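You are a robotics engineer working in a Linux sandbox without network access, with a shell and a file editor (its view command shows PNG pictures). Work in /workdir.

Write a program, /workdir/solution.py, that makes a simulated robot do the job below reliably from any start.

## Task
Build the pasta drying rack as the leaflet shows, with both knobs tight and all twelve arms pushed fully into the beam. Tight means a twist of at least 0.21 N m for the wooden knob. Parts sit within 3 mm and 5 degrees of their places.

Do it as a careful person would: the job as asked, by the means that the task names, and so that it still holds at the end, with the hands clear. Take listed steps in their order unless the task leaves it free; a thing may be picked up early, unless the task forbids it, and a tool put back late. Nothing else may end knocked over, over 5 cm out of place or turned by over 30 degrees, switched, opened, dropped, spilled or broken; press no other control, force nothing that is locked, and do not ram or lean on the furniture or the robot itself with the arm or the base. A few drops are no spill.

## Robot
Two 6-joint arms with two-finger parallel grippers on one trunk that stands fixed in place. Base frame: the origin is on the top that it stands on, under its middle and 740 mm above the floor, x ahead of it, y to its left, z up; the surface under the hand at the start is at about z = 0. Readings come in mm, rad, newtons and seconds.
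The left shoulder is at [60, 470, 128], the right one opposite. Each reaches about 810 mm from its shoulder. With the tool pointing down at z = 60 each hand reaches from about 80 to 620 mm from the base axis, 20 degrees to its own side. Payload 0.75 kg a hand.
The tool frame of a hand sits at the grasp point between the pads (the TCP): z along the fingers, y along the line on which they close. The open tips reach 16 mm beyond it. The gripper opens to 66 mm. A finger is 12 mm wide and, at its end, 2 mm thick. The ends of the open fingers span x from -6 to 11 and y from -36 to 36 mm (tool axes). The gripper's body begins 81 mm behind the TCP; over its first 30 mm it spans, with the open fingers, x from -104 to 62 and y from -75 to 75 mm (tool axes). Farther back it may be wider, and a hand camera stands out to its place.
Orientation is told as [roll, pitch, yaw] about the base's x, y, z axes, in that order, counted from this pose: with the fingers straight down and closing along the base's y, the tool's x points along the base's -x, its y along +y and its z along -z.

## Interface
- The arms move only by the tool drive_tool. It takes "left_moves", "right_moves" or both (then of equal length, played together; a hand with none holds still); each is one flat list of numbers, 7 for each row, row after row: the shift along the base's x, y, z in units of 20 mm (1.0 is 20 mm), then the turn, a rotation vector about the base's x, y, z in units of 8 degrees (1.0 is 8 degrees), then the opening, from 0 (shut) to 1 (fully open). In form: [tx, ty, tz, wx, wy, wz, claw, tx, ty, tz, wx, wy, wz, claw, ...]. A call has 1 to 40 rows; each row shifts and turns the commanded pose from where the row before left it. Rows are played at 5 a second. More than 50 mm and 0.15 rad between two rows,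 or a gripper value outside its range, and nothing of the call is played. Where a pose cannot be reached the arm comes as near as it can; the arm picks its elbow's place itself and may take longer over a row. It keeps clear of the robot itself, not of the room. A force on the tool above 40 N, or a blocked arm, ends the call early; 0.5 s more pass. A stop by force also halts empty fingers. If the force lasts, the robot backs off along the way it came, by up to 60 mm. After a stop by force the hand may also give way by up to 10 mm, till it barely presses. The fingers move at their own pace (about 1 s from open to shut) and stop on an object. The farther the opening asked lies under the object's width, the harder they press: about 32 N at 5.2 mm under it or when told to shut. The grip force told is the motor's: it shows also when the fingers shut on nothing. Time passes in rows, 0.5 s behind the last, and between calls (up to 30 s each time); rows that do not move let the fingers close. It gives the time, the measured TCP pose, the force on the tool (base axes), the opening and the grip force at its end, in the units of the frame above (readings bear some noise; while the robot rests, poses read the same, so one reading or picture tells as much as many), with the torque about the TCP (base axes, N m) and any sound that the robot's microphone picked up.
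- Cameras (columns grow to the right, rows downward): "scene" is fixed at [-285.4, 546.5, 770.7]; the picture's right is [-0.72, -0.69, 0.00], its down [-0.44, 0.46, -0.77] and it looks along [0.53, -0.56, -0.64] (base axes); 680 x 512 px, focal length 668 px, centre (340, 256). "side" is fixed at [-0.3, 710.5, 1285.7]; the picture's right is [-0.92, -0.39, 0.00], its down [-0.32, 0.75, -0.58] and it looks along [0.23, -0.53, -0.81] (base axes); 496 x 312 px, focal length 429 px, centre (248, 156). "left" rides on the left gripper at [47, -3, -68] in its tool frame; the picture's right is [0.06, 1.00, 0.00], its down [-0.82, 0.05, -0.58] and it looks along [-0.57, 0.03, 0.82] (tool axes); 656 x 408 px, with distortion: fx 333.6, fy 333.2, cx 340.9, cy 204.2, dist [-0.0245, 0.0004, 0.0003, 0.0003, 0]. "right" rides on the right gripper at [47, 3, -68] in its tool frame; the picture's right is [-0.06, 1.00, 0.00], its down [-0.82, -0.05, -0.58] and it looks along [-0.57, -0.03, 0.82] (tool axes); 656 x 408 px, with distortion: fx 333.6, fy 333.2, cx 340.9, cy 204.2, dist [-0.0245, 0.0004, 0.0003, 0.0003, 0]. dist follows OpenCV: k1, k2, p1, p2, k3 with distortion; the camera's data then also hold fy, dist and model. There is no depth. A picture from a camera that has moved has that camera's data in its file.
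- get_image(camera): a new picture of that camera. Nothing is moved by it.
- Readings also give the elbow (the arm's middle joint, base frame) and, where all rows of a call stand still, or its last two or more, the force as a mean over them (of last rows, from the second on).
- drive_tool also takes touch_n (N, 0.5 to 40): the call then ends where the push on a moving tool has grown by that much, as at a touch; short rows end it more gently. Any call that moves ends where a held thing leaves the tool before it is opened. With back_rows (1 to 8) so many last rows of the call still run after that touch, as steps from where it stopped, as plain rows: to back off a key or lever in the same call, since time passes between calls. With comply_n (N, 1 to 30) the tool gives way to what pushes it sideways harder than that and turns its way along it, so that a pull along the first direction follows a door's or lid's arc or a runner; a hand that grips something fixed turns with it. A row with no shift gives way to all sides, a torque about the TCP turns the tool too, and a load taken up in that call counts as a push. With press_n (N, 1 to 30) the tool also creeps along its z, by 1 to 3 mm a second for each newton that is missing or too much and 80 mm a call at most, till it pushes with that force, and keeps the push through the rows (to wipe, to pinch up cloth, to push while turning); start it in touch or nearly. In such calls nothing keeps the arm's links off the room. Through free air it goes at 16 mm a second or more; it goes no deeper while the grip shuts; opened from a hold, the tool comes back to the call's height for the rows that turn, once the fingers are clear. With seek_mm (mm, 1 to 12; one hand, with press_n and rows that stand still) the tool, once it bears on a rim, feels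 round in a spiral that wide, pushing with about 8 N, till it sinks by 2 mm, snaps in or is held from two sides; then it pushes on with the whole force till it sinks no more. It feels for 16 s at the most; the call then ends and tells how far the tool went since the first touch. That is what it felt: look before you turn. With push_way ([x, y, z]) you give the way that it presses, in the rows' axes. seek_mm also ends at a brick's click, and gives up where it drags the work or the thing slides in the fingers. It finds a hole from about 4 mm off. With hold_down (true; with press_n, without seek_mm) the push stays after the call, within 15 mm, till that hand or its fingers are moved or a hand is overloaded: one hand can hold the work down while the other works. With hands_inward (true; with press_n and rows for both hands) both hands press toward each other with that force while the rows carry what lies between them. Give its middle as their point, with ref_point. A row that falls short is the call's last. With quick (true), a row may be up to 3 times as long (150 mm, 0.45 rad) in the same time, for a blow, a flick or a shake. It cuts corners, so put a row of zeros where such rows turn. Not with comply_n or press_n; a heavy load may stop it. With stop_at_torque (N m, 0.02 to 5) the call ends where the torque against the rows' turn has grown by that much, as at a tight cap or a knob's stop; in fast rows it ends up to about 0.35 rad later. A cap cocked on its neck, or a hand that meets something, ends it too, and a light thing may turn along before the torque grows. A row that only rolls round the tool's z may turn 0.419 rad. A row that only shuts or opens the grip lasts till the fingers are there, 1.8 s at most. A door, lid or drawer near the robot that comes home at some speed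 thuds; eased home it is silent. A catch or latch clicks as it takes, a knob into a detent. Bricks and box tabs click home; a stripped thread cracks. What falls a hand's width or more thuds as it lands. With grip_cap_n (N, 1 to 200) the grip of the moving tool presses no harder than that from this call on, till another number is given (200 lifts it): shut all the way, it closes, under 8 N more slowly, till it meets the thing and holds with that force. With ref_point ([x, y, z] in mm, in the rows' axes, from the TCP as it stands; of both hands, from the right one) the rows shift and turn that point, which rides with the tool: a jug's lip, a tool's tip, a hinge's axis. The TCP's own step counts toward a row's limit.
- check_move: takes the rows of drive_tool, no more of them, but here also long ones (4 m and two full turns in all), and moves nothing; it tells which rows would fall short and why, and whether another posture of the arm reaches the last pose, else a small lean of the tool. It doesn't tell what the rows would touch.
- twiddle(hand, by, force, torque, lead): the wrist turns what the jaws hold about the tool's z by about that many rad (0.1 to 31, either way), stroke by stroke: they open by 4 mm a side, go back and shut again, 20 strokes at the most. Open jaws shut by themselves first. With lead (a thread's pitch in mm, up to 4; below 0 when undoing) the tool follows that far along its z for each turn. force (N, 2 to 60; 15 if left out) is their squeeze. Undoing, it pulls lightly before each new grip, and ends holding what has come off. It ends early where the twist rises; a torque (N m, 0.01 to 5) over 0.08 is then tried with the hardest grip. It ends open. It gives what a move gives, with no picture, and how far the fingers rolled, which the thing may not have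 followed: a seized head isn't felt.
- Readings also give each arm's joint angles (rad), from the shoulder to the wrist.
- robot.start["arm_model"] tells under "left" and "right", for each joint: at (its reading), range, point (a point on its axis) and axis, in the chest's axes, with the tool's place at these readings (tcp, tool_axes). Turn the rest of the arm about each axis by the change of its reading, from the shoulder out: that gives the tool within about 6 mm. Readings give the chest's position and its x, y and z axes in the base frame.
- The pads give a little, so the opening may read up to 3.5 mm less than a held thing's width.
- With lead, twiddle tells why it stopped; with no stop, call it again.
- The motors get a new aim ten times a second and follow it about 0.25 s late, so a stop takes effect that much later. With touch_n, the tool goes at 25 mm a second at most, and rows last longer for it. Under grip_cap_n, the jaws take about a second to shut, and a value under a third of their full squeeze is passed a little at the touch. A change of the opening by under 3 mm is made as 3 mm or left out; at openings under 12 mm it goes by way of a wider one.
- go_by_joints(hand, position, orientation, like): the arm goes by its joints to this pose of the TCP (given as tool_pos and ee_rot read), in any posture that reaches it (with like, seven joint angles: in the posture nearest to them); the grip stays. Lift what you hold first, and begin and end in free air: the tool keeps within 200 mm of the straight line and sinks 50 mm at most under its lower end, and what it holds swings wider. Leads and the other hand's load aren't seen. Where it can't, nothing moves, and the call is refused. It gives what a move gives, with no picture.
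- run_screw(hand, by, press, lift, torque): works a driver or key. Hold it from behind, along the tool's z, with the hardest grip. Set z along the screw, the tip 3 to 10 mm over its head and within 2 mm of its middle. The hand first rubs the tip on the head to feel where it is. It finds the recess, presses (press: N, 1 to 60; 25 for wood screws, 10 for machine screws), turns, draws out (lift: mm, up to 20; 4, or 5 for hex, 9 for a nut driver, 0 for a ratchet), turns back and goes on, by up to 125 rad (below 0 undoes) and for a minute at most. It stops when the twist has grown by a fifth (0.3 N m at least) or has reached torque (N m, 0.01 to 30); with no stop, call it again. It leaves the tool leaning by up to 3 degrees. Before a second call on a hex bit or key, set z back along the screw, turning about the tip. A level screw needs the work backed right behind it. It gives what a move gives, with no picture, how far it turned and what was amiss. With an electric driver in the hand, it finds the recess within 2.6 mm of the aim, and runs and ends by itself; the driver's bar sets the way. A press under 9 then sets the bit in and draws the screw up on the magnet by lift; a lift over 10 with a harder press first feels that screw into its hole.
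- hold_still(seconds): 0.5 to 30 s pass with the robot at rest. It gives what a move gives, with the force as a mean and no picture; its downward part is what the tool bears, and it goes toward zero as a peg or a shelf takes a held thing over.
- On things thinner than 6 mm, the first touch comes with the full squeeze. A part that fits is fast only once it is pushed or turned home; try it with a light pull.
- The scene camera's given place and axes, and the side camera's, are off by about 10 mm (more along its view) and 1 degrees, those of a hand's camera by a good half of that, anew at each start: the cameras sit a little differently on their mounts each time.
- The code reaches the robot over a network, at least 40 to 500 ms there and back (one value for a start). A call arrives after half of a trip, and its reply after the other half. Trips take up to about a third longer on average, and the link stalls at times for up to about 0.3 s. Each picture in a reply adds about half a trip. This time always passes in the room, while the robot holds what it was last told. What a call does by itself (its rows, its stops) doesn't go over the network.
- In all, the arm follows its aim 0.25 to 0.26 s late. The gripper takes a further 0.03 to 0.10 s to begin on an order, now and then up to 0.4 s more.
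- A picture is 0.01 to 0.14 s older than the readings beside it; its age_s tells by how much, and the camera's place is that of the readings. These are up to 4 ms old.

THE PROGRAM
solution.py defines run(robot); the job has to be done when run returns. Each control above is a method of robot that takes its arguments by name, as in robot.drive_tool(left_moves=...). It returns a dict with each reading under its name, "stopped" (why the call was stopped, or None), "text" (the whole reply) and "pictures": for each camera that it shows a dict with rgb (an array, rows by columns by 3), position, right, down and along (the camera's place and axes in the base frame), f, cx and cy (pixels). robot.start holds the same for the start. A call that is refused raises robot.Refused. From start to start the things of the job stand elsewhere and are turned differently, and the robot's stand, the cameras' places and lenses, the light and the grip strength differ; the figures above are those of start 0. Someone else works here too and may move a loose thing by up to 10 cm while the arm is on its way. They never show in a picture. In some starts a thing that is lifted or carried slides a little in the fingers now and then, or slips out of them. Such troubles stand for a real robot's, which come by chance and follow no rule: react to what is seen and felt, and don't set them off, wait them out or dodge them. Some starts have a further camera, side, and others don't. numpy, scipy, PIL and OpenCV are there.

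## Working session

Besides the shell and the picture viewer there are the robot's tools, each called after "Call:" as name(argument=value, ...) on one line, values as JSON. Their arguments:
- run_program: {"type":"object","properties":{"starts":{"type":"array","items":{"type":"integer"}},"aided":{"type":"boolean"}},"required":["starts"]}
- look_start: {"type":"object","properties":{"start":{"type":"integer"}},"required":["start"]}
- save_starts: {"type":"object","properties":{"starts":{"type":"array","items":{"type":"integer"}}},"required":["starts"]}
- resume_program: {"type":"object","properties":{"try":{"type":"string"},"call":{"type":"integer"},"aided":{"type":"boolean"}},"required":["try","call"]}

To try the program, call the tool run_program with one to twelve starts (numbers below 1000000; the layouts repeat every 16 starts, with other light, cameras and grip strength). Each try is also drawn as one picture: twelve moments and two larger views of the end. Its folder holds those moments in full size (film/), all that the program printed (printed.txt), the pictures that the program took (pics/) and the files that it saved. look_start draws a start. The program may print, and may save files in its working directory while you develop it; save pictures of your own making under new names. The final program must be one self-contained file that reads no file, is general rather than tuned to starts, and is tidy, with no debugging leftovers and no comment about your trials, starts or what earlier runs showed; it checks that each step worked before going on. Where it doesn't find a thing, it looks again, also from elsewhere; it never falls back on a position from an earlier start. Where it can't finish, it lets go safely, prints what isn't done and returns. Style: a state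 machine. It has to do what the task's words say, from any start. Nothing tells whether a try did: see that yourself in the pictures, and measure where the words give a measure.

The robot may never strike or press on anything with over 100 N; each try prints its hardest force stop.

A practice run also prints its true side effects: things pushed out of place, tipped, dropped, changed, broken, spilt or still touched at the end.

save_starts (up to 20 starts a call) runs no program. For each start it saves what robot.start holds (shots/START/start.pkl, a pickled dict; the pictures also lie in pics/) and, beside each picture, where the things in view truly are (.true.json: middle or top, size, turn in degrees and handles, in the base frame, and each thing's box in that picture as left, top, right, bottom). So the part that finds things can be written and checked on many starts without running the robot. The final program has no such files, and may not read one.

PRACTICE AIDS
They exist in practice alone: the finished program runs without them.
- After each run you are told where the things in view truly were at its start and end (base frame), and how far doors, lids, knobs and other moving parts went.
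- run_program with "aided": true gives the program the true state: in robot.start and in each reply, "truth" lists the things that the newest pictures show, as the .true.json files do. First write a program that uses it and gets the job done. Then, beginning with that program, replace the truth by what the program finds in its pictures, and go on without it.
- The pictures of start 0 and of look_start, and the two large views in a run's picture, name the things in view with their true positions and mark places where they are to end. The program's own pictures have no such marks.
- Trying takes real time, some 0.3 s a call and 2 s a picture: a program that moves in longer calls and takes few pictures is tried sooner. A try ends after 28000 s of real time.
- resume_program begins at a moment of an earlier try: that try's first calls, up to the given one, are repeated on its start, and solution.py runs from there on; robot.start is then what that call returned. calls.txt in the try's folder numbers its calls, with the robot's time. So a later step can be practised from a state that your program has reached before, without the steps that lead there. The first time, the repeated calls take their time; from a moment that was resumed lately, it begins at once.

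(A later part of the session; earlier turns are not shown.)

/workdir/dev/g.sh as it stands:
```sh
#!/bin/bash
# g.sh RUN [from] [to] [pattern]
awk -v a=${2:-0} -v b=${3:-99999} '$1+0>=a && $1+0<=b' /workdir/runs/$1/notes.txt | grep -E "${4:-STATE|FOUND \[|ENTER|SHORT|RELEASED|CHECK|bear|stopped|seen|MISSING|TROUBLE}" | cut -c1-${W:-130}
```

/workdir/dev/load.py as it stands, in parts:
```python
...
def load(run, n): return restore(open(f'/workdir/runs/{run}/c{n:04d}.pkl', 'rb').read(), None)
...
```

```bash
cd /workdir && cat > dev/t64.py <<'E'
import pickle,sys,re,glob
run=sys.argv[1]; a,b=int(sys.argv[2]),int(sys.argv[3])
log=pickle.load(open(f'runs/{run}/log.pkl','rb'))
for k,c,kw,e in log:
    if a<=k<=b and e.get('truth'):
        print(k,c,[{kk:vv for kk,vv in t.items() if kk in('name','middle','turn','turn_deg','yaw','turned')} for t in e['truth'] if 'foot' in str(t) or 'base' in str(t)] if k>a else [t for t in e['truth'] if 'foot' in str(t)][:1])
E
python3 dev/t64.py 049_start27 208 240; for s in 22 24 25 23 31; do echo == $s; W=100 dev/g.sh 049_start$s 0 520 'TRIAL foot|ENTER foot' | tail -14 | grep ENTER; done
```

```text
208 get_image [{'name': 'rack base', 'centre': [381.0, -148.0, 15.0], 'size': [70.0, 270.0, 30.0], 'yaw': -101.0, 'tilt': 0, 'foot_top_z': [0.0, 30.0]}]
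209 drive_tool [{'name': 'rack base', 'yaw': -101.0}, {'name': 'cross foot', 'yaw': -101.0}, {'name': 'rack post', 'yaw': -180.0}, {'name': 'cross foot', 'yaw': -101.0}, {'name': 'rack post', 'yaw': -94.0}, {'name': 'rack beam', 'yaw': -95.0}, {'name': 'drying arm', 'yaw': -76.0}, {'name': 'drying arm', 'yaw': -76.0}, {'name': 'drying arm', 'yaw': -76.0}, {'name': 'drying arm', 'yaw': -76.0}, {'name': 'drying arm', 'yaw': -76.0}, {'name': 'drying arm', 'yaw': -76.0}, {'name': 'drying arm', 'yaw': -73.0}, {'name': 'drying arm', 'yaw': -73.0}, {'name': 'drying arm', 'yaw': -73.0}, {'name': 'drying arm', 'yaw': -73.0}]
210 get_image [{'name': 'rack base', 'yaw': -101.0}, {'name': 'cross foot', 'yaw': -101.0}, {'name': 'rack post', 'yaw': -180.0}, {'name': 'cross foot', 'yaw': -101.0}, {'name': 'rack post', 'yaw': -94.0}, {'name': 'rack beam', 'yaw': -95.0}, {'name': 'drying arm', 'yaw': -76.0}, {'name': 'drying arm', 'yaw': -76.0}, {'name': 'drying arm', 'yaw': -76.0}, {'name': 'drying arm', 'yaw': -76.0}, {'name': 'drying arm', 'yaw': -76.0}, {'name': 'drying arm', 'yaw': -76.0}, {'name': 'drying arm', 'yaw': -73.0}, {'name': 'drying arm', 'yaw': -73.0}, {'name': 'drying arm', 'yaw': -73.0}, {'name': 'drying arm', 'yaw': -73.0}]
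211 drive_tool [{'name': 'rack base', 'yaw': -101.0}, {'name': 'cross foot', 'yaw': -101.0}, {'name': 'rack post', 'yaw': -180.0}, {'name': 'cross foot', 'yaw': -101.0}, {'name': 'rack post', 'yaw': -94.0}, {'name': 'rack beam', 'yaw': -95.0}, {'name': 'drying arm', 'yaw': -76.0}, {'name': 'drying arm', 'yaw': -76.0}, {'name': 'drying arm', 'yaw': -76.0}, {'name': 'drying arm', 'yaw': -76.0}, {'name': 'drying arm', 'yaw': -76.0}, {'name': 'drying arm', 'yaw': -76.0}, {'name': 'drying arm', 'yaw': -73.0}, {'name': 'drying arm', 'yaw': -73.0}, {'name': 'drying arm', 'yaw': -73.0}, {'name': 'drying arm', 'yaw': -73.0}]
212 drive_tool [{'name': 'rack base', 'yaw': -101.0}, {'name': 'cross foot', 'yaw': -101.0}, {'name': 'rack post', 'yaw': -180.0}, {'name': 'cross foot', 'yaw': -101.0}, {'name': 'rack post', 'yaw': -94.0}, {'name': 'rack beam', 'yaw': -95.0}, {'name': 'drying arm', 'yaw': -76.0}, {'name': 'drying arm', 'yaw': -76.0}, {'name': 'drying arm', 'yaw': -76.0}, {'name': 'drying arm', 'yaw': -76.0}, {'name': 'drying arm', 'yaw': -76.0}, {'name': 'drying arm', 'yaw': -76.0}, {'name': 'drying arm', 'yaw': -73.0}, {'name': 'drying arm', 'yaw': -73.0}, {'name': 'drying arm', 'yaw': -73.0}, {'name': 'drying arm', 'yaw': -73.0}]
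213 drive_tool [{'name': 'rack base', 'yaw': -101.0}, {'name': 'cross foot', 'yaw': -102.0}, {'name': 'rack post', 'yaw': -180.0}, {'name': 'cross foot', 'yaw': -101.0}, {'name': 'rack post', 'yaw': -94.0}, {'name': 'rack beam', 'yaw': -95.0}, {'name': 'drying arm', 'yaw': -76.0}, {'name': 'drying arm', 'yaw': -76.0}, {'name': 'drying arm', 'yaw': -76.0}, {'name': 'drying arm', 'yaw': -76.0}, {'name': 'drying arm', 'yaw': -76.0}, {'name': 'drying arm', 'yaw': -76.0}, {'name': 'drying arm', 'yaw': -73.0}, {'name': 'drying arm', 'yaw': -73.0}, {'name': 'drying arm', 'yaw': -73.0}, {'name': 'drying arm', 'yaw': -73.0}]
214 drive_tool [{'name': 'rack base', 'yaw': -101.0}, {'name': 'cross foot', 'yaw': -102.0}, {'name': 'rack post', 'yaw': -180.0}, {'name': 'cross foot', 'yaw': -101.0}, {'name': 'rack post', 'yaw': -94.0}, {'name': 'rack beam', 'yaw': -95.0}, {'name': 'drying arm', 'yaw': -76.0}, {'name': 'drying arm', 'yaw': -76.0}, {'name': 'drying arm', 'yaw': -76.0}, {'name': 'drying arm', 'yaw': -76.0}, {'name': 'drying arm', 'yaw': -76.0}, {'name': 'drying arm', 'yaw': -76.0}, {'name': 'drying arm', 'yaw': -73.0}, {'name': 'drying arm', 'yaw': -73.0}, {'name': 'drying arm', 'yaw': -73.0}, {'name': 'drying arm', 'yaw': -73.0}]
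215 drive_tool [{'name': 'rack base', 'yaw': -101.0}, {'name': 'cross foot', 'yaw': -102.0}, {'name': 'rack post', 'yaw': -180.0}, {'name': 'cross foot', 'yaw': -101.0}, {'name': 'rack post', 'yaw': -94.0}, {'name': 'rack beam', 'yaw': -95.0}, {'name': 'drying arm', 'yaw': -76.0}, {'name': 'drying arm', 'yaw': -76.0}, {'name': 'drying arm', 'yaw': -76.0}, {'name': 'drying arm', 'yaw': -76.0}, {'name': 'drying arm', 'yaw': -76.0}, {'name': 'drying arm', 'yaw': -76.0}, {'name': 'drying arm', 'yaw': -73.0}, {'name': 'drying arm', 'yaw': -73.0}, {'name': 'drying arm', 'yaw': -73.0}, {'name': 'drying arm', 'yaw': -73.0}]
216 drive_tool [{'name': 'rack base', 'yaw': -101.0}, {'name': 'cross foot', 'yaw': -102.0}, {'name': 'rack post', 'yaw': -180.0}, {'name': 'cross foot', 'yaw': -101.0}, {'name': 'rack post', 'yaw': -94.0}, {'name': 'rack beam', 'yaw': -95.0}, {'name': 'drying arm', 'yaw': -76.0}, {'name': 'drying arm', 'yaw': -76.0}, {'name': 'drying arm', 'yaw': -76.0}, {'name': 'drying arm', 'yaw': -76.0}, {'name': 'drying arm', 'yaw': -76.0}, {'name': 'drying arm', 'yaw': -76.0}, {'name': 'drying arm', 'yaw': -73.0}, {'name': 'drying arm', 'yaw': -73.0}, {'name': 'drying arm', 'yaw': -73.0}, {'name': 'drying arm', 'yaw': -73.0}]
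217 drive_tool [{'name': 'rack base', 'yaw': -101.0}, {'name': 'cross foot', 'yaw': -101.0}, {'name': 'rack post', 'yaw': -180.0}, {'name': 'cross foot', 'yaw': -101.0}, {'name': 'rack post', 'yaw': -94.0}, {'name': 'rack beam', 'yaw': -95.0}, {'name': 'drying arm', 'yaw': -76.0}, {'name': 'drying arm', 'yaw': -76.0}, {'name': 'drying arm', 'yaw': -76.0}, {'name': 'drying arm', 'yaw': -76.0}, {'name': 'drying arm', 'yaw': -76.0}, {'name': 'drying arm', 'yaw': -76.0}, {'name': 'drying arm', 'yaw': -73.0}, {'name': 'drying arm', 'yaw': -73.0}, {'name': 'drying arm', 'yaw': -73.0}, {'name': 'drying arm', 'yaw': -73.0}]
218 drive_tool [{'name': 'rack base', 'yaw': -101.0}, {'name': 'cross foot', 'yaw': -104.0}, {'name': 'rack post', 'yaw': -180.0}, {'name': 'cross foot', 'yaw': -101.0}, {'name': 'rack post', 'yaw': -94.0}, {'name': 'rack beam', 'yaw': -95.0}, {'name': 'drying arm', 'yaw': -76.0}, {'name': 'drying arm', 'yaw': -76.0}, {'name': 'drying arm', 'yaw': -76.0}, {'name': 'drying arm', 'yaw': -76.0}, {'name': 'drying arm', 'yaw': -76.0}, {'name': 'drying arm', 'yaw': -76.0}, {'name': 'drying arm', 'yaw': -73.0}, {'name': 'drying arm', 'yaw': -73.0}, {'name': 'drying arm', 'yaw': -73.0}, {'name': 'drying arm', 'yaw': -73.0}]
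219 drive_tool [{'name': 'rack base', 'yaw': -101.0}, {'name': 'cross foot', 'yaw': -103.0}, {'name': 'rack post', 'yaw': -180.0}, {'name': 'cross foot', 'yaw': -101.0}, {'name': 'rack post', 'yaw': -94.0}, {'name': 'rack beam', 'yaw': -95.0}, {'name': 'drying arm', 'yaw': -76.0}, {'name': 'drying arm', 'yaw': -76.0}, {'name': 'drying arm', 'yaw': -76.0}, {'name': 'drying arm', 'yaw': -76.0}, {'name': 'drying arm', 'yaw': -76.0}, {'name': 'drying arm', 'yaw': -76.0}, {'name': 'drying arm', 'yaw': -73.0}, {'name': 'drying arm', 'yaw': -73.0}, {'name': 'drying arm', 'yaw': -73.0}, {'name': 'drying arm', 'yaw': -73.0}]
220 get_image [{'name': 'rack base', 'yaw': -101.0}, {'name': 'cross foot', 'yaw': -103.0}, {'name': 'rack post', 'yaw': -180.0}, {'name': 'cross foot', 'yaw': -101.0}, {'name': 'rack post', 'yaw': -94.0}, {'name': 'rack beam', 'yaw': -95.0}, {'name': 'drying arm', 'yaw': -76.0}, {'name': 'drying arm', 'yaw': -76.0}, {'name': 'drying arm', 'yaw': -76.0}, {'name': 'drying arm', 'yaw': -76.0}, {'name': 'drying arm', 'yaw': -76.0}, {'name': 'drying arm', 'yaw': -76.0}, {'name': 'drying arm', 'yaw': -73.0}, {'name': 'drying arm', 'yaw': -73.0}, {'name': 'drying arm', 'yaw': -73.0}, {'name': 'drying arm', 'yaw': -73.0}]
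221 drive_tool [{'name': 'rack base', 'yaw': -101.0}, {'name': 'cross foot', 'yaw': -102.0}, {'name': 'rack post', 'yaw': -180.0}, {'name': 'cross foot', 'yaw': -101.0}, {'name': 'rack post', 'yaw': -94.0}, {'name': 'rack beam', 'yaw': -95.0}, {'name': 'drying arm', 'yaw': -76.0}, {'name': 'drying arm', 'yaw': -76.0}, {'name': 'drying arm', 'yaw': -76.0}, {'name': 'drying arm', 'yaw': -76.0}, {'name': 'drying arm', 'yaw': -76.0}, {'name': 'drying arm', 'yaw': -76.0}, {'name': 'drying arm', 'yaw': -73.0}, {'name': 'drying arm', 'yaw': -73.0}, {'name': 'drying arm', 'yaw': -73.0}, {'name': 'drying arm', 'yaw': -73.0}]
222 get_image [{'name': 'rack base', 'yaw': -101.0}, {'name': 'cross foot', 'yaw': -102.0}, {'name': 'rack post', 'yaw': -180.0}, {'name': 'cross foot', 'yaw': -101.0}, {'name': 'rack post', 'yaw': -94.0}, {'name': 'rack beam', 'yaw': -95.0}, {'name': 'drying arm', 'yaw': -76.0}, {'name': 'drying arm', 'yaw': -76.0}, {'name': 'drying arm', 'yaw': -76.0}, {'name': 'drying arm', 'yaw': -76.0}, {'name': 'drying arm', 'yaw': -76.0}, {'name': 'drying arm', 'yaw': -76.0}, {'name': 'drying arm', 'yaw': -73.0}, {'name': 'drying arm', 'yaw': -73.0}, {'name': 'drying arm', 'yaw': -73.0}, {'name': 'drying arm', 'yaw': -73.0}]
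223 drive_tool [{'name': 'rack base', 'yaw': -101.0}, {'name': 'cross foot', 'yaw': -101.0}, {'name': 'rack post', 'yaw': -180.0}, {'name': 'cross foot', 'yaw': -101.0}, {'name': 'rack post', 'yaw': -94.0}, {'name': 'rack beam', 'yaw': -95.0}, {'name': 'drying arm', 'yaw': -76.0}, {'name': 'drying arm', 'yaw': -76.0}, {'name': 'drying arm', 'yaw': -76.0}, {'name': 'drying arm', 'yaw': -76.0}, {'name': 'drying arm', 'yaw': -76.0}, {'name': 'drying arm', 'yaw': -76.0}, {'name': 'drying arm', 'yaw': -73.0}, {'name': 'drying arm', 'yaw': -73.0}, {'name': 'drying arm', 'yaw': -73.0}, {'name': 'drying arm', 'yaw': -73.0}]
224 get_image [{'name': 'rack base', 'yaw': -101.0}, {'name': 'cross foot', 'yaw': -101.0}, {'name': 'rack post', 'yaw': -180.0}, {'name': 'cross foot', 'yaw': -101.0}, {'name': 'rack post', 'yaw': -94.0}, {'name': 'rack beam', 'yaw': -95.0}, {'name': 'drying arm', 'yaw': -76.0}, {'name': 'drying arm', 'yaw': -76.0}, {'name': 'drying arm', 'yaw': -76.0}, {'name': 'drying arm', 'yaw': -76.0}, {'name': 'drying arm', 'yaw': -76.0}, {'name': 'drying arm', 'yaw': -76.0}, {'name': 'drying arm', 'yaw': -73.0}, {'name': 'drying arm', 'yaw': -73.0}, {'name': 'drying arm', 'yaw': -73.0}, {'name': 'drying arm', 'yaw': -73.0}]
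225 drive_tool [{'name': 'rack base', 'yaw': -101.0}, {'name': 'cross foot', 'yaw': -101.0}, {'name': 'rack post', 'yaw': -180.0}, {'name': 'cross foot', 'yaw': -101.0}, {'name': 'rack post', 'yaw': -94.0}, {'name': 'rack beam', 'yaw': -95.0}, {'name': 'drying arm', 'yaw': -76.0}, {'name': 'drying arm', 'yaw': -76.0}, {'name': 'drying arm', 'yaw': -76.0}, {'name': 'drying arm', 'yaw': -76.0}, {'name': 'drying arm', 'yaw': -76.0}, {'name': 'drying arm', 'yaw': -76.0}, {'name': 'drying arm', 'yaw': -73.0}, {'name': 'drying arm', 'yaw': -73.0}, {'name': 'drying arm', 'yaw': -73.0}, {'name': 'drying arm', 'yaw': -73.0}]
226 drive_tool [{'name': 'rack base', 'yaw': -101.0}, {'name': 'cross foot', 'yaw': -101.0}, {'name': 'rack post', 'yaw': -180.0}, {'name': 'cross foot', 'yaw': -101.0}, {'name': 'rack post', 'yaw': -94.0}, {'name': 'rack beam', 'yaw': -95.0}, {'name': 'drying arm', 'yaw': -76.0}, {'name': 'drying arm', 'yaw': -76.0}, {'name': 'drying arm', 'yaw': -76.0}, {'name': 'drying arm', 'yaw': -76.0}, {'name': 'drying arm', 'yaw': -76.0}, {'name': 'drying arm', 'yaw': -76.0}, {'name': 'drying arm', 'yaw': -73.0}, {'name': 'drying arm', 'yaw': -73.0}, {'name': 'drying arm', 'yaw': -73.0}, {'name': 'drying arm', 'yaw': -73.0}]
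227 drive_tool [{'name': 'rack base', 'yaw': -101.0}, {'name': 'cross foot', 'yaw': -101.0}, {'name': 'rack post', 'yaw': -180.0}, {'name': 'cross foot', 'yaw': -101.0}, {'name': 'rack post', 'yaw': -94.0}, {'name': 'rack beam', 'yaw': -95.0}, {'name': 'drying arm', 'yaw': -76.0}, {'name': 'drying arm', 'yaw': -76.0}, {'name': 'drying arm', 'yaw': -76.0}, {'name': 'drying arm', 'yaw': -76.0}, {'name': 'drying arm', 'yaw': -76.0}, {'name': 'drying arm', 'yaw': -76.0}, {'name': 'drying arm', 'yaw': -73.0}, {'name': 'drying arm', 'yaw': -73.0}, {'name': 'drying arm', 'yaw': -73.0}, {'name': 'drying arm', 'yaw': -73.0}]
228 drive_tool [{'name': 'rack base', 'yaw': -102.0}, {'name': 'cross foot', 'yaw': -102.0}, {'name': 'rack post', 'yaw': -180.0}, {'name': 'cross foot', 'yaw': -101.0}, {'name': 'rack post', 'yaw': -94.0}, {'name': 'rack beam', 'yaw': -95.0}, {'name': 'drying arm', 'yaw': -76.0}, {'name': 'drying arm', 'yaw': -76.0}, {'name': 'drying arm', 'yaw': -76.0}, {'name': 'drying arm', 'yaw': -76.0}, {'name': 'drying arm', 'yaw': -76.0}, {'name': 'drying arm', 'yaw': -76.0}, {'name': 'drying arm', 'yaw': -73.0}, {'name': 'drying arm', 'yaw': -73.0}, {'name': 'drying arm', 'yaw': -73.0}, {'name': 'drying arm', 'yaw': -73.0}]
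229 drive_tool [{'name': 'rack base', 'yaw': -101.0}, {'name': 'cross foot', 'yaw': -102.0}, {'name': 'rack post', 'yaw': -180.0}, {'name': 'cross foot', 'yaw': -101.0}, {'name': 'rack post', 'yaw': -94.0}, {'name': 'rack beam', 'yaw': -95.0}, {'name': 'drying arm', 'yaw': -76.0}, {'name': 'drying arm', 'yaw': -76.0}, {'name': 'drying arm', 'yaw': -76.0}, {'name': 'drying arm', 'yaw': -76.0}, {'name': 'drying arm', 'yaw': -76.0}, {'name': 'drying arm', 'yaw': -76.0}, {'name': 'drying arm', 'yaw': -73.0}, {'name': 'drying arm', 'yaw': -73.0}, {'name': 'drying arm', 'yaw': -73.0}, {'name': 'drying arm', 'yaw': -73.0}]
230 drive_tool [{'name': 'rack base', 'yaw': -101.0}, {'name': 'cross foot', 'yaw': -102.0}, {'name': 'rack post', 'yaw': -180.0}, {'name': 'cross foot', 'yaw': -101.0}, {'name': 'rack post', 'yaw': -94.0}, {'name': 'rack beam', 'yaw': -95.0}, {'name': 'drying arm', 'yaw': -76.0}, {'name': 'drying arm', 'yaw': -76.0}, {'name': 'drying arm', 'yaw': -76.0}, {'name': 'drying arm', 'yaw': -76.0}, {'name': 'drying arm', 'yaw': -76.0}, {'name': 'drying arm', 'yaw': -76.0}, {'name': 'drying arm', 'yaw': -73.0}, {'name': 'drying arm', 'yaw': -73.0}, {'name': 'drying arm', 'yaw': -73.0}, {'name': 'drying arm', 'yaw': -73.0}]
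231 drive_tool [{'name': 'rack base', 'yaw': -101.0}, {'name': 'cross foot', 'yaw': -102.0}, {'name': 'rack post', 'yaw': -180.0}, {'name': 'cross foot', 'yaw': -101.0}, {'name': 'rack post', 'yaw': -94.0}, {'name': 'rack beam', 'yaw': -95.0}, {'name': 'drying arm', 'yaw': -76.0}, {'name': 'drying arm', 'yaw': -76.0}, {'name': 'drying arm', 'yaw': -76.0}, {'name': 'drying arm', 'yaw': -76.0}, {'name': 'drying arm', 'yaw': -76.0}, {'name': 'drying arm', 'yaw': -76.0}, {'name': 'drying arm', 'yaw': -73.0}, {'name': 'drying arm', 'yaw': -73.0}, {'name': 'drying arm', 'yaw': -73.0}, {'name': 'drying arm', 'yaw': -73.0}]
232 drive_tool [{'name': 'rack base', 'yaw': -101.0}, {'name': 'cross foot', 'yaw': -101.0}, {'name': 'rack post', 'yaw': -180.0}, {'name': 'cross foot', 'yaw': -101.0}, {'name': 'rack post', 'yaw': -94.0}, {'name': 'rack beam', 'yaw': -95.0}, {'name': 'drying arm', 'yaw': -76.0}, {'name': 'drying arm', 'yaw': -76.0}, {'name': 'drying arm', 'yaw': -76.0}, {'name': 'drying arm', 'yaw': -76.0}, {'name': 'drying arm', 'yaw': -76.0}, {'name': 'drying arm', 'yaw': -76.0}, {'name': 'drying arm', 'yaw': -73.0}, {'name': 'drying arm', 'yaw': -73.0}, {'name': 'drying arm', 'yaw': -73.0}, {'name': 'drying arm', 'yaw': -73.0}]
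233 drive_tool [{'name': 'rack base', 'yaw': -101.0}, {'name': 'cross foot', 'yaw': -103.0}, {'name': 'rack post', 'yaw': -180.0}, {'name': 'cross foot', 'yaw': -101.0}, {'name': 'rack post', 'yaw': -94.0}, {'name': 'rack beam', 'yaw': -95.0}, {'name': 'drying arm', 'yaw': -76.0}, {'name': 'drying arm', 'yaw': -76.0}, {'name': 'drying arm', 'yaw': -76.0}, {'name': 'drying arm', 'yaw': -76.0}, {'name': 'drying arm', 'yaw': -76.0}, {'name': 'drying arm', 'yaw': -76.0}, {'name': 'drying arm', 'yaw': -73.0}, {'name': 'drying arm', 'yaw': -73.0}, {'name': 'drying arm', 'yaw': -73.0}, {'name': 'drying arm', 'yaw': -73.0}]
234 drive_tool [{'name': 'rack base', 'yaw': -101.0}, {'name': 'cross foot', 'yaw': -103.0}, {'name': 'rack post', 'yaw': -180.0}, {'name': 'cross foot', 'yaw': -101.0}, {'name': 'rack post', 'yaw': -94.0}, {'name': 'rack beam', 'yaw': -95.0}, {'name': 'drying arm', 'yaw': -76.0}, {'name': 'drying arm', 'yaw': -76.0}, {'name': 'drying arm', 'yaw': -76.0}, {'name': 'drying arm', 'yaw': -76.0}, {'name': 'drying arm', 'yaw': -76.0}, {'name': 'drying arm', 'yaw': -76.0}, {'name': 'drying arm', 'yaw': -73.0}, {'name': 'drying arm', 'yaw': -73.0}, {'name': 'drying arm', 'yaw': -73.0}, {'name': 'drying arm', 'yaw': -73.0}]
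235 get_image [{'name': 'rack base', 'yaw': -101.0}, {'name': 'cross foot', 'yaw': -103.0}, {'name': 'rack post', 'yaw': -180.0}, {'name': 'cross foot', 'yaw': -101.0}, {'name': 'rack post', 'yaw': -94.0}, {'name': 'rack beam', 'yaw': -95.0}, {'name': 'drying arm', 'yaw': -76.0}, {'name': 'drying arm', 'yaw': -76.0}, {'name': 'drying arm', 'yaw': -76.0}, {'name': 'drying arm', 'yaw': -76.0}, {'name': 'drying arm', 'yaw': -76.0}, {'name': 'drying arm', 'yaw': -76.0}, {'name': 'drying arm', 'yaw': -73.0}, {'name': 'drying arm', 'yaw': -73.0}, {'name': 'drying arm', 'yaw': -73.0}, {'name': 'drying arm', 'yaw': -73.0}]
236 drive_tool [{'name': 'rack base', 'yaw': -101.0}, {'name': 'cross foot', 'yaw': -101.0}, {'name': 'rack post', 'yaw': -180.0}, {'name': 'cross foot', 'yaw': -101.0}, {'name': 'rack post', 'yaw': -94.0}, {'name': 'rack beam', 'yaw': -95.0}, {'name': 'drying arm', 'yaw': -76.0}, {'name': 'drying arm', 'yaw': -76.0}, {'name': 'drying arm', 'yaw': -76.0}, {'name': 'drying arm', 'yaw': -76.0}, {'name': 'drying arm', 'yaw': -76.0}, {'name': 'drying arm', 'yaw': -76.0}, {'name': 'drying arm', 'yaw': -73.0}, {'name': 'drying arm', 'yaw': -73.0}, {'name': 'drying arm', 'yaw': -73.0}, {'name': 'drying arm', 'yaw': -73.0}]
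237 get_image [{'name': 'rack base', 'yaw': -101.0}, {'name': 'cross foot', 'yaw': -101.0}, {'name': 'rack post', 'yaw': -180.0}, {'name': 'cross foot', 'yaw': -101.0}, {'name': 'rack post', 'yaw': -94.0}, {'name': 'rack beam', 'yaw': -95.0}, {'name': 'drying arm', 'yaw': -76.0}, {'name': 'drying arm', 'yaw': -76.0}, {'name': 'drying arm', 'yaw': -76.0}, {'name': 'drying arm', 'yaw': -76.0}, {'name': 'drying arm', 'yaw': -76.0}, {'name': 'drying arm', 'yaw': -76.0}, {'name': 'drying arm', 'yaw': -73.0}, {'name': 'drying arm', 'yaw': -73.0}, {'name': 'drying arm', 'yaw': -73.0}, {'name': 'drying arm', 'yaw': -73.0}]
238 drive_tool [{'name': 'rack base', 'yaw': -101.0}, {'name': 'cross foot', 'yaw': -100.0}, {'name': 'rack post', 'yaw': -180.0}, {'name': 'cross foot', 'yaw': -101.0}, {'name': 'rack post', 'yaw': -94.0}, {'name': 'rack beam', 'yaw': -95.0}, {'name': 'drying arm', 'yaw': -76.0}, {'name': 'drying arm', 'yaw': -76.0}, {'name': 'drying arm', 'yaw': -76.0}, {'name': 'drying arm', 'yaw': -76.0}, {'name': 'drying arm', 'yaw': -76.0}, {'name': 'drying arm', 'yaw': -76.0}, {'name': 'drying arm', 'yaw': -73.0}, {'name': 'drying arm', 'yaw': -73.0}, {'name': 'drying arm', 'yaw': -73.0}, {'name': 'drying arm', 'yaw': -73.0}]
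239 get_image [{'name': 'rack base', 'yaw': -101.0}, {'name': 'cross foot', 'yaw': -100.0}, {'name': 'rack post', 'yaw': -180.0}, {'name': 'cross foot', 'yaw': -101.0}, {'name': 'rack post', 'yaw': -94.0}, {'name': 'rack beam', 'yaw': -95.0}, {'name': 'drying arm', 'yaw': -76.0}, {'name': 'drying arm', 'yaw': -76.0}, {'name': 'drying arm', 'yaw': -76.0}, {'name': 'drying arm', 'yaw': -76.0}, {'name': 'drying arm', 'yaw': -76.0}, {'name': 'drying arm', 'yaw': -76.0}, {'name': 'drying arm', 'yaw': -73.0}, {'name': 'drying arm', 'yaw': -73.0}, {'name': 'drying arm', 'yaw': -73.0}, {'name': 'drying arm', 'yaw': -73.0}]
240 drive_tool [{'name': 'rack base', 'yaw': -101.0}, {'name': 'cross foot', 'yaw': -101.0}, {'name': 'rack post', 'yaw': -180.0}, {'name': 'cross foot', 'yaw': -101.0}, {'name': 'rack post', 'yaw': -94.0}, {'name': 'rack beam', 'yaw': -95.0}, {'name': 'drying arm', 'yaw': -76.0}, {'name': 'drying arm', 'yaw': -76.0}, {'name': 'drying arm', 'yaw': -76.0}, {'name': 'drying arm', 'yaw': -76.0}, {'name': 'drying arm', 'yaw': -76.0}, {'name': 'drying arm', 'yaw': -76.0}, {'name': 'drying arm', 'yaw': -73.0}, {'name': 'drying arm', 'yaw': -73.0}, {'name': 'drying arm', 'yaw': -73.0}, {'name': 'drying arm', 'yaw': -73.0}]
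== 22
105 ENTER foot [0.7 1.1 -4.0 | -0.1 0.1 -0.8]
123 ENTER foot [0.2 -1.5 -3.8 | -0.1 -0.3 -0.4]
147 ENTER foot [0.6 1.0 -3.9 | 0.1 0.1 -0.8]
204 ENTER foot [-0.0 -0.2 -1.6 | -0.5 0.5 -0.0]
222 ENTER foot [-0.4 -0.9 -2.4 | -1.3 0.0 0.3]
239 ENTER foot [-0.4 0.7 -1.4 | -0.3 0.1 0.5]
256 ENTER foot [-0.6 0.3 -1.1 | -0.3 -0.2 0.3]
278 ENTER foot [-0.3 -0.6 -2.4 | -1.4 0.4 0.7]
== 24
132 ENTER foot [-0.8 -0.1 -4.9 | -0.2 0.3 0.5]
173 ENTER foot [-2.0 -0.8 -0.7 | 1.1 0.7 -0.8]
190 ENTER foot [-0.2 -0.6 -2.6 | 0.3 -0.0 -0.2]
207 ENTER foot [-2.4 0.1 -1.7 | -0.4 0.3 -1.1]
224 ENTER foot [-4.7 0.4 -1.5 | -0.4 0.1 -1.1]
248 ENTER foot [0.5 -0.4 -1.8 | 0.2 -0.5 -1.0]
265 ENTER foot [-4.2 -0.8 -1.1 | 2.4 0.5 -0.8]
283 ENTER foot [-2.0 -0.3 -1.2 | -0.4 0.7 -1.4]
300 ENTER foot [-4.5 0.0 -0.4 | -0.3 0.1 -0.9]
345 ENTER foot [0.2 -0.4 -4.3 | 0.0 -0.0 -0.3]
== 25
149 ENTER foot [-0.1 0.9 -5.2 | -0.1 -0.2 0.6]
186 ENTER foot [-2.8 -0.0 -0.2 | -0.7 0.5 -0.8]
200 ENTER foot [1.9 0.1 -0.1 | -0.5 0.5 -0.8]
214 ENTER foot [7.0 -1.2 0.8 | 0.0 -0.8 -0.7]
228 ENTER foot [-1.1 -0.7 0.6 | 0.5 -0.1 -0.1]
245 ENTER foot [-2.0 -0.4 -0.5 | -0.4 0.4 -1.3]
259 ENTER foot [-3.0 -0.1 -0.7 | -0.3 0.5 -1.0]
274 ENTER foot [-0.1 -1.2 0.1 | 0.5 -0.1 0.5]
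288 ENTER foot [2.7 -0.8 1.0 | 0.4 -0.2 -0.4]
343 ENTER foot [0.0 0.5 -3.6 | -0.5 0.4 0.3]
== 23
106 ENTER foot [-0.6 -0.1 -4.8 | 0.1 -0.3 0.2]
124 ENTER foot [-0.5 -0.5 -4.5 | 0.0 -0.4 0.3]
148 ENTER foot [-0.8 -0.3 -4.9 | 0.0 -0.1 1.1]
211 ENTER foot [0.3 -0.9 -4.2 | -0.2 0.5 -0.1]
228 ENTER foot [0.5 3.6 -7.5 | -6.6 0.4 -0.1]
245 ENTER foot [-0.2 0.6 -3.0 | 0.2 0.2 0.2]
263 ENTER foot [-0.0 0.9 -3.0 | 0.2 -0.0 0.2]
285 ENTER foot [0.2 -0.4 -3.6 | -0.6 0.7 0.0]
== 31
154 ENTER foot [0.2 -0.0 -3.3 | 0.2 0.4 0.0]
190 ENTER foot [0.3 -3.4 -5.2 | -0.3 -0.5 -0.4]
204 ENTER foot [2.3 -2.9 -0.5 | -0.6 0.3 -1.3]
218 ENTER foot [-0.3 5.0 -4.9 | 0.1 0.4 0.7]
233 ENTER foot [0.2 4.8 -5.3 | 0.0 0.3 -0.3]
249 ENTER foot [-1.0 0.8 0.9 | -9.3 0.5 0.0]
264 ENTER foot [-2.7 -2.8 -2.0 | -0.7 0.9 -0.8]
278 ENTER foot [-1.5 1.8 -0.7 | 0.4 0.2 -0.8]
293 ENTER foot [0.2 2.5 -1.8 | 0.7 0.3 0.1]
333 ENTER foot [0.3 0.7 -4.7 | -0.8 0.2 0.3]
```

```bash
cd /workdir && cat > dev/t64.py <<'E'
import pickle,sys,re,glob,numpy as np
run=sys.argv[1]; a,b=int(sys.argv[2]),int(sys.argv[3])
log=pickle.load(open(f'runs/{run}/log.pkl','rb'))
bear={int(l.split()[0]):l.split('bear')[1].strip() for l in open(f'runs/{run}/notes.txt') if ' bear ' in l}
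for k,c,kw,e in log:
    if a<=k<=b and e.get('truth') and k in bear:
        base=[t for t in e['truth'] if 'base' in t['name']]; feet=[t for t in e['truth'] if 'foot' in t['name']]
        if not base or not feet: continue
        f=max(feet,key=lambda t:t['centre'][2]); B=base[0]
        print(k,'%d %d %d t%d'%(*B['centre'][:2],B['yaw'],B['tilt']),'| %d %d %d %d t%d'%(*f['centre'],f['yaw'],f['tilt']),re.sub(' +',' ',bear[k]))
E
python3 dev/t64.py 049_start27 211 264; echo;  python3 dev/t64.py 049_start25 176 214
```

```text
211 381 -148 -101 t0 | 281 -134 42 -101 t13 [-4 5 6] (-5, 12, 0) [0 0 0] [-4.5 6.3 6.2 | -4.9 12.0 -0.1]
212 381 -148 -101 t0 | 283 -129 42 -101 t13 [-4. -1.5 6. ] (-5, 12, 0) [0 0 0] [-5.1 1.3 6.3 | -4.7 12.0 -0.2]
213 381 -148 -101 t0 | 282 -128 29 -102 t12 [-4. -1.5 -3.5] (0, 12, 0) [0 0 0] [-3.9 0.4 -3.2 | 0.2 12.1 -0.1]
214 380 -149 -101 t0 | 279 -129 30 -102 t13 [ 2. 1.5 -3.5] (0, 12, 0) [0.2 0. 0. ] [-0.2 2.3 -2.7 | -0.1 12.3 -0.4]
215 379 -149 -101 t0 | 279 -129 29 -102 t13 [ 2.5 -1. -3.5] (0, 12, 0) [0.2 0. 0. ] [-0.1 2.2 -3.6 | 0.2 12.2 -0.4]
216 378 -148 -101 t0 | 277 -127 30 -102 t1 [ 3. -1. -3.5] (-1, 0, 0) [ 0.2 0. -0.5] [1.9 0.7 -0.3 | -0.9 0.4 -0.4]
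217 378 -148 -101 t0 | 277 -127 30 -101 t1 [ 1.5 0. -3.5] (0, 0, 2) [ 0 0 -1] [1.1 0.8 -0.1 | -0.1 0.7 0.5]
218 378 -148 -101 t0 | 279 -127 30 -104 t1 [ 1. 0. -3.5] (0, 0, -2) [ 0 0 -1] [1.0 -0.0 0.1 | -0.1 0.1 -2.0]
219 378 -148 -101 t0 | 279 -127 30 -103 t1 [ 0.5 0. -5. ] (0, 0, 0) [ 0 0 -3] [0.6 0.0 -0.3 | -0.4 0.4 -1.6]
221 378 -148 -101 t0 | 278 -128 49 -102 t1 [-2.4 -0.7 20. ] (0, 0, 0) (0, 0, 0) [-1.9 1.4 19.4 | 0.1 -0.1 0.1]
226 378 -148 -101 t0 | 278 -133 41 -101 t14 [-4 5 6] (-5, 12, 0) [0 0 0] [-4.2 5.6 5.2 | -4.9 12.5 -0.2]
227 378 -148 -101 t0 | 279 -128 40 -101 t14 [-4. -1.5 6. ] (-5, 12, 0) [0 0 0] [-3.7 0.7 4.4 | -4.7 12.5 -0.3]
228 378 -147 -102 t0 | 280 -127 29 -102 t13 [-4. -1.5 -3.5] (0, 12, 0) [0 0 0] [-3.7 -0.6 -4.0 | 0.1 12.3 -0.3]
229 375 -148 -101 t0 | 274 -128 29 -102 t13 [ 2. 1.5 -3.5] (0, 12, 0) [0.6 0. 0. ] [2.2 1.5 -3.4 | 0.0 12.0 -0.6]
230 373 -147 -101 t0 | 273 -127 29 -102 t12 [ 2.5 -1. -3.5] (0, 12, 0) [0.6 0. 0. ] [3.9 0.3 -3.2 | 0.2 11.7 -0.8]
231 373 -147 -101 t0 | 273 -126 30 -102 t1 [ 3. -1. -3.5] (-1, 0, 0) [ 0.6 0. -0.5] [4.0 -0.1 -0.6 | -0.8 0.0 -0.7]
232 373 -147 -101 t0 | 273 -126 30 -101 t1 [ 1.5 0. -3.5] (0, 0, 2) [ 0 0 -1] [2.6 0.5 -0.4 | -0.0 0.7 0.7]
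233 374 -147 -101 t0 | 274 -126 30 -103 t1 [ 1. 0. -3.5] (0, 0, -2) [ 0 0 -1] [3.2 -0.5 -0.0 | -0.0 0.2 -1.5]
234 374 -147 -101 t0 | 274 -126 30 -103 t1 [ 0.5 0. -5. ] (0, 0, 0) [ 0 0 -3] [2.8 -0.6 -0.4 | -0.2 0.4 -1.3]
236 374 -147 -101 t0 | 274 -126 49 -101 t1 [ 3.3 -1.1 20. ] (0, 0, 0) (0, 0, 0) [2.8 -0.6 19.3 | 0.1 0.2 -0.2]
241 374 -147 -101 t0 | 274 -120 41 -101 t13 [-4 5 6] (-5, 12, 0) [0 0 0] [-4.0 5.8 5.8 | -4.9 12.3 -0.0]
242 374 -147 -101 t0 | 272 -126 42 -101 t12 [-4. -1.5 6. ] (-5, 12, 0) [0 0 0] [-4.8 0.0 6.3 | -4.7 12.1 0.0]
243 374 -147 -101 t0 | 272 -126 33 -101 t11 [-4. -1.5 -3.5] (0, 12, 0) [0 0 0] [-3.9 -0.6 0.6 | 0.2 12.1 -0.0]
244 375 -146 -102 t0 | 274 -125 33 -101 t12 [ 2. 1.5 -3.5] (0, 12, 0) [0.2 0. 0. ] [-2.5 1.3 0.2 | -0.1 12.4 0.3]
245 375 -146 -102 t0 | 277 -126 33 -101 t11 [ 2.5 -1. -3.5] (0, 12, 0) [0.2 0. 0. ] [1.0 0.7 0.5 | 0.3 11.9 -0.1]
246 375 -146 -102 t0 | 280 -127 30 -101 t1 [ 3. -1. -3.5] (-1, 0, 0) [ 0.2 0. -0.5] [3.6 0.9 0.1 | -0.3 0.0 0.1]
247 375 -146 -102 t0 | 279 -127 30 -100 t1 [ 1.5 0. -3.5] (0, 0, 2) [ 0 0 -1] [2.3 1.0 0.0 | 0.1 -0.4 1.6]
248 375 -146 -102 t0 | 279 -127 30 -102 t1 [ 1. 0. -3.5] (0, 0, -2) [ 0 0 -1] [3.5 0.6 0.2 | 0.5 0.0 -1.2]
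249 375 -146 -102 t0 | 279 -126 30 -102 t1 [ 0.5 0. -5. ] (0, 0, 0) [ 0 0 -3] [3.5 0.6 0.1 | 0.5 -0.2 -1.3]
251 375 -147 -101 t0 | 279 -127 50 -101 t1 [ 3.1 -0.4 20. ] (0, 0, 0) (0, 0, 0) [3.2 -0.9 20.0 | 0.0 0.2 0.1]
255 375 -147 -101 t0 | 270 -119 41 -101 t13 [-4 5 6] (-5, 12, 0) [0 0 0] [-3.9 5.6 4.9 | -5.2 11.9 -0.2]
256 374 -147 -101 t0 | 268 -125 42 -101 t12 [-4. -1.5 6. ] (-5, 12, 0) [0 0 0] [-4.8 -0.1 5.8 | -5.0 11.7 -0.2]
257 374 -147 -101 t0 | 268 -126 29 -101 t11 [-4. -1.5 -3.5] (0, 12, 0) [0 0 0] [-4.0 -0.8 -3.6 | -0.2 12.0 -0.1]
258 378 -146 -101 t0 | 273 -125 30 -101 t11 [ 2. 1.5 -3.5] (0, 12, 0) [0.6 0. 0. ] [-0.2 1.5 -3.6 | -0.3 11.8 0.2]
259 380 -148 -101 t0 | 276 -127 30 -101 t11 [ 2.5 -1. -3.5] (0, 12, 0) [0.6 0. 0. ] [3.1 -0.7 -3.1 | -0.2 11.6 -0.0]
260 381 -148 -101 t0 | 277 -127 31 -101 t1 [ 3. -1. -3.5] (-1, 0, 0) [ 0.6 0. -0.5] [4.9 -0.4 0.7 | -0.7 -0.2 0.0]
261 381 -148 -101 t0 | 278 -127 30 -99 t1 [ 1.5 0. -3.5] (0, 0, 2) [ 0 0 -1] [4.3 0.7 0.9 | 0.2 -0.3 1.7]
262 380 -148 -101 t0 | 278 -127 29 -102 t0 [ 1. 0. -3.5] (0, 0, -2) [ 0 0 -1] [5.9 -0.5 -0.8 | 0.1 -0.2 -1.1]
263 380 -148 -101 t0 | 278 -127 29 -102 t0 [ 0.5 0. -5. ] (0, 0, 0) [ 0 0 -3] [5.5 -0.3 -0.9 | 0.3 -0.0 -0.8]

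177 367 -184 -84 t0 | 266 -198 41 -84 t13 [-4 5 6] (-5, 12, 0) [0 0 0] [-3.4 5.1 5.1 | -5.1 11.9 -0.2]
178 367 -182 -85 t0 | 265 -193 41 -84 t13 [-4. -1.5 6. ] (-5, 12, 0) [0 0 0] [-2.9 -0.8 5.6 | -4.9 11.9 0.0]
179 367 -182 -85 t0 | 265 -191 28 -84 t12 [-4. -1.5 -3.5] (0, 12, 0) [0 0 0] [-3.0 -1.9 -4.4 | -0.3 12.0 -0.1]
180 364 -183 -85 t0 | 261 -194 29 -84 t12 [ 2. 1.5 -3.5] (0, 12, 0) [0.2 0. 0. ] [1.2 0.1 -3.5 | -0.0 12.2 -0.1]
181 363 -183 -85 t0 | 261 -193 28 -84 t12 [ 2.5 -1. -3.5] (0, 12, 0) [0.2 0. 0. ] [1.5 -0.6 -4.2 | -0.0 12.2 -0.1]
182 362 -183 -85 t0 | 260 -193 30 -85 t1 [ 3. -1. -3.5] (-1, 0, 0) [ 0.2 0. -0.5] [3.0 -1.3 -0.2 | -1.1 0.6 -0.4]
183 362 -183 -85 t0 | 260 -193 30 -84 t1 [ 1.5 0. -3.5] (0, 0, 2) [ 0 0 -1] [2.3 -1.0 -0.0 | -0.2 0.6 0.5]
184 362 -183 -85 t0 | 261 -192 30 -86 t1 [ 1. 0. -3.5] (0, 0, -2) [ 0 0 -1] [2.2 -2.1 -0.1 | -0.3 0.4 -1.3]
185 362 -183 -85 t0 | 261 -192 30 -86 t1 [ 0.5 0. -5. ] (0, 0, 0) [ 0 0 -3] [2.1 -1.9 -0.6 | -0.8 0.6 -1.2]
187 362 -183 -85 t0 | 259 -192 49 -85 t1 [-2.8 -0. 20. ] (0, 0, 0) (0, 0, 0) [-0.8 -0.5 19.8 | -0.0 -0.2 0.2]
191 362 -183 -85 t0 | 262 -196 41 -84 t14 [-4 5 6] (-5, 12, 0) [0 0 0] [-4.7 3.9 5.3 | -4.9 12.3 0.2]
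192 362 -182 -85 t0 | 263 -191 41 -85 t13 [-4. -1.5 6. ] (-5, 12, 0) [0 0 0] [-5.7 -1.0 5.6 | -4.6 12.2 -0.1]
193 362 -182 -85 t0 | 262 -190 28 -85 t13 [-4. -1.5 -3.5] (0, 12, 0) [0 0 0] [-4.6 -1.8 -4.3 | 0.2 12.1 -0.3]
194 358 -184 -85 t0 | 255 -193 29 -85 t12 [ 2. 1.5 -3.5] (0, 12, 0) [0.6 0. 0. ] [2.8 0.6 -3.5 | 0.0 11.7 -0.4]
195 357 -183 -85 t0 | 255 -192 28 -86 t13 [ 2.5 -1. -3.5] (0, 12, 0) [0.6 0. 0. ] [3.4 -0.5 -4.6 | 0.0 11.9 -0.6]
196 356 -183 -85 t0 | 254 -191 30 -85 t1 [ 3. -1. -3.5] (-1, 0, 0) [ 0.6 0. -0.5] [4.7 -1.7 -0.5 | -1.1 0.1 -0.6]
197 356 -182 -85 t0 | 254 -191 30 -85 t1 [ 1.5 0. -3.5] (0, 0, 2) [ 0 0 -1] [3.5 -1.2 0.0 | -0.1 0.4 0.5]
198 356 -182 -85 t0 | 256 -190 30 -87 t1 [ 1. 0. -3.5] (0, 0, -2) [ 0 0 -1] [3.4 -2.4 -0.2 | -0.0 0.1 -1.7]
199 356 -182 -85 t0 | 256 -190 30 -86 t1 [ 0.5 0. -5. ] (0, 0, 0) [ 0 0 -3] [3.0 -2.4 -0.7 | -0.6 0.5 -1.4]
201 356 -182 -85 t0 | 256 -190 48 -85 t1 [ 1.9 0.1 20. ] (0, 0, 0) (0, 0, 0) [1.3 0.2 19.0 | 0.0 0.0 0.2]
205 356 -182 -85 t0 | 253 -184 41 -85 t13 [-4 5 6] (-5, 12, 0) [0 0 0] [-3.9 4.9 5.6 | -5.1 12.1 -0.0]
206 356 -182 -85 t0 | 252 -190 41 -85 t13 [-4. -1.5 6. ] (-5, 12, 0) [0 0 0] [-4.9 -0.9 5.6 | -5.0 12.2 -0.2]
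207 356 -182 -85 t0 | 254 -191 33 -86 t11 [-4. -1.5 -3.5] (0, 12, 0) [0 0 0] [-3.6 -0.9 0.4 | -0.0 11.7 -0.2]
208 357 -181 -85 t0 | 258 -189 33 -86 t12 [ 2. 1.5 -3.5] (0, 12, 0) [0.2 0. 0. ] [0.3 1.1 -1.5 | -0.2 12.0 -0.2]
209 357 -181 -85 t0 | 258 -190 33 -85 t11 [ 2.5 -1. -3.5] (0, 12, 0) [0.2 0. 0. ] [0.9 0.4 -1.4 | 0.0 11.8 -0.2]
210 357 -181 -85 t0 | 260 -189 30 -85 t1 [ 3. -1. -3.5] (-1, 0, 0) [ 0.2 0. -0.5] [2.8 0.9 -1.6 | -0.8 -0.2 0.2]
211 357 -181 -85 t0 | 261 -190 30 -83 t1 [ 1.5 0. -3.5] (0, 0, 2) [ 0 0 -1] [2.2 1.0 -1.4 | 0.1 -0.4 2.1]
212 357 -181 -85 t0 | 260 -189 30 -87 t1 [ 1. 0. -3.5] (0, 0, -2) [ 0 0 -1] [3.5 0.5 -1.3 | 0.1 -0.4 -1.7]
213 357 -181 -85 t0 | 259 -190 30 -86 t1 [ 0.5 0. -5. ] (0, 0, 0) [ 0 0 -3] [2.6 0.6 -1.5 | 0.3 -0.7 -0.9]
```

```bash
cd /workdir && W=120 dev/g.sh 049_start28 800 9999 'STATE|TRIAL|TROUBLE|ENTER|TWIST|CHECK' | grep -v -E 'search|choose' | sed -n 1,50p
```

```text
803 ENTER knob [-0.1 1.0 -6.1 | -0.3 -0.5 -0.1]
803 TRIAL knob 2 1 5 0 -0.98
819 ENTER knob [2.3 1.0 0.1 | -0.3 0.3 -0.0]
822 TRIAL knob 3 0 5 0 -0.98
833 ENTER knob [0.0 0.1 -5.9 | -0.2 0.0 0.4]
833 TRIAL knob 0 1 5 1 -0.82
848 ENTER knob [-0.7 -0.2 -4.7 | -0.0 -0.1 -0.1]
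848 TRIAL knob 1 1 5 1 -0.55
863 ENTER knob [-1.8 -0.5 0.5 | -0.1 0.1 0.9]
866 TRIAL knob 2 0 5 1 -0.82
877 ENTER knob [-1.3 0.1 -3.7 | 0.6 -0.5 0.0]
877 TRIAL knob 3 1 5 1 -0.56
896 ENTER knob [-0.2 0.0 -5.2 | 0.0 -0.7 0.1]
896 STATE fasten knob 5
899 TWIST [0.]
908 TWIST [0. 0.]
917 TWIST [0. 0. 0.]
926 TWIST [0. 0. 0. 0.]
936 TWIST [0. 0. 0. 0. 0.]
945 TWIST [0. 0. 0. 0. 0. 0.]
959 TWIST [0.  0.  0.  0.  0.  0.  0.2]
969 TWIST [0.   0.   0.   0.   0.   0.   0.2  0.32]
972 STATE check knob 5
974 CHECK knob True [0.1 -0.1 1.1 | 0.5 -0.1 0.0] short 1.1 +- 1.3 p1.00 e9.00
977 CHECK knob True [-0.0 0.0 -1.6 | 0.3 0.1 0.0] short -1.6 +- 1.3 p1.00 e9.00
980 CHECK knob True [-0.0 -0.1 1.3 | -0.8 0.7 -0.0] short 1.3 +- 1.1 p1.00 e9.00
980 STATE fetch knob 6
991 STATE insert knob 6
996 TROUBLE the beam is not where it should be
996 STATE recover knob 6
1000 TROUBLE stopped in row 16 (right hand): the force on the tool passed its limit at 42 N (the readings are from after
1000 STATE recover knob 6
1018 TROUBLE the base of the rack is nowhere to be seen
1018 STATE recover knob 6
1027 TROUBLE the base of the rack is nowhere to be seen
1027 STATE recover knob 6
1036 TROUBLE the base of the rack is nowhere to be seen
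1036 STATE recover knob 6
1045 TROUBLE the base of the rack is nowhere to be seen
1045 STATE recover knob 6
1054 TROUBLE the base of the rack is nowhere to be seen
1054 STATE recover knob 6
1063 TROUBLE the base of the rack is nowhere to be seen
1063 STATE finish knob 6
```

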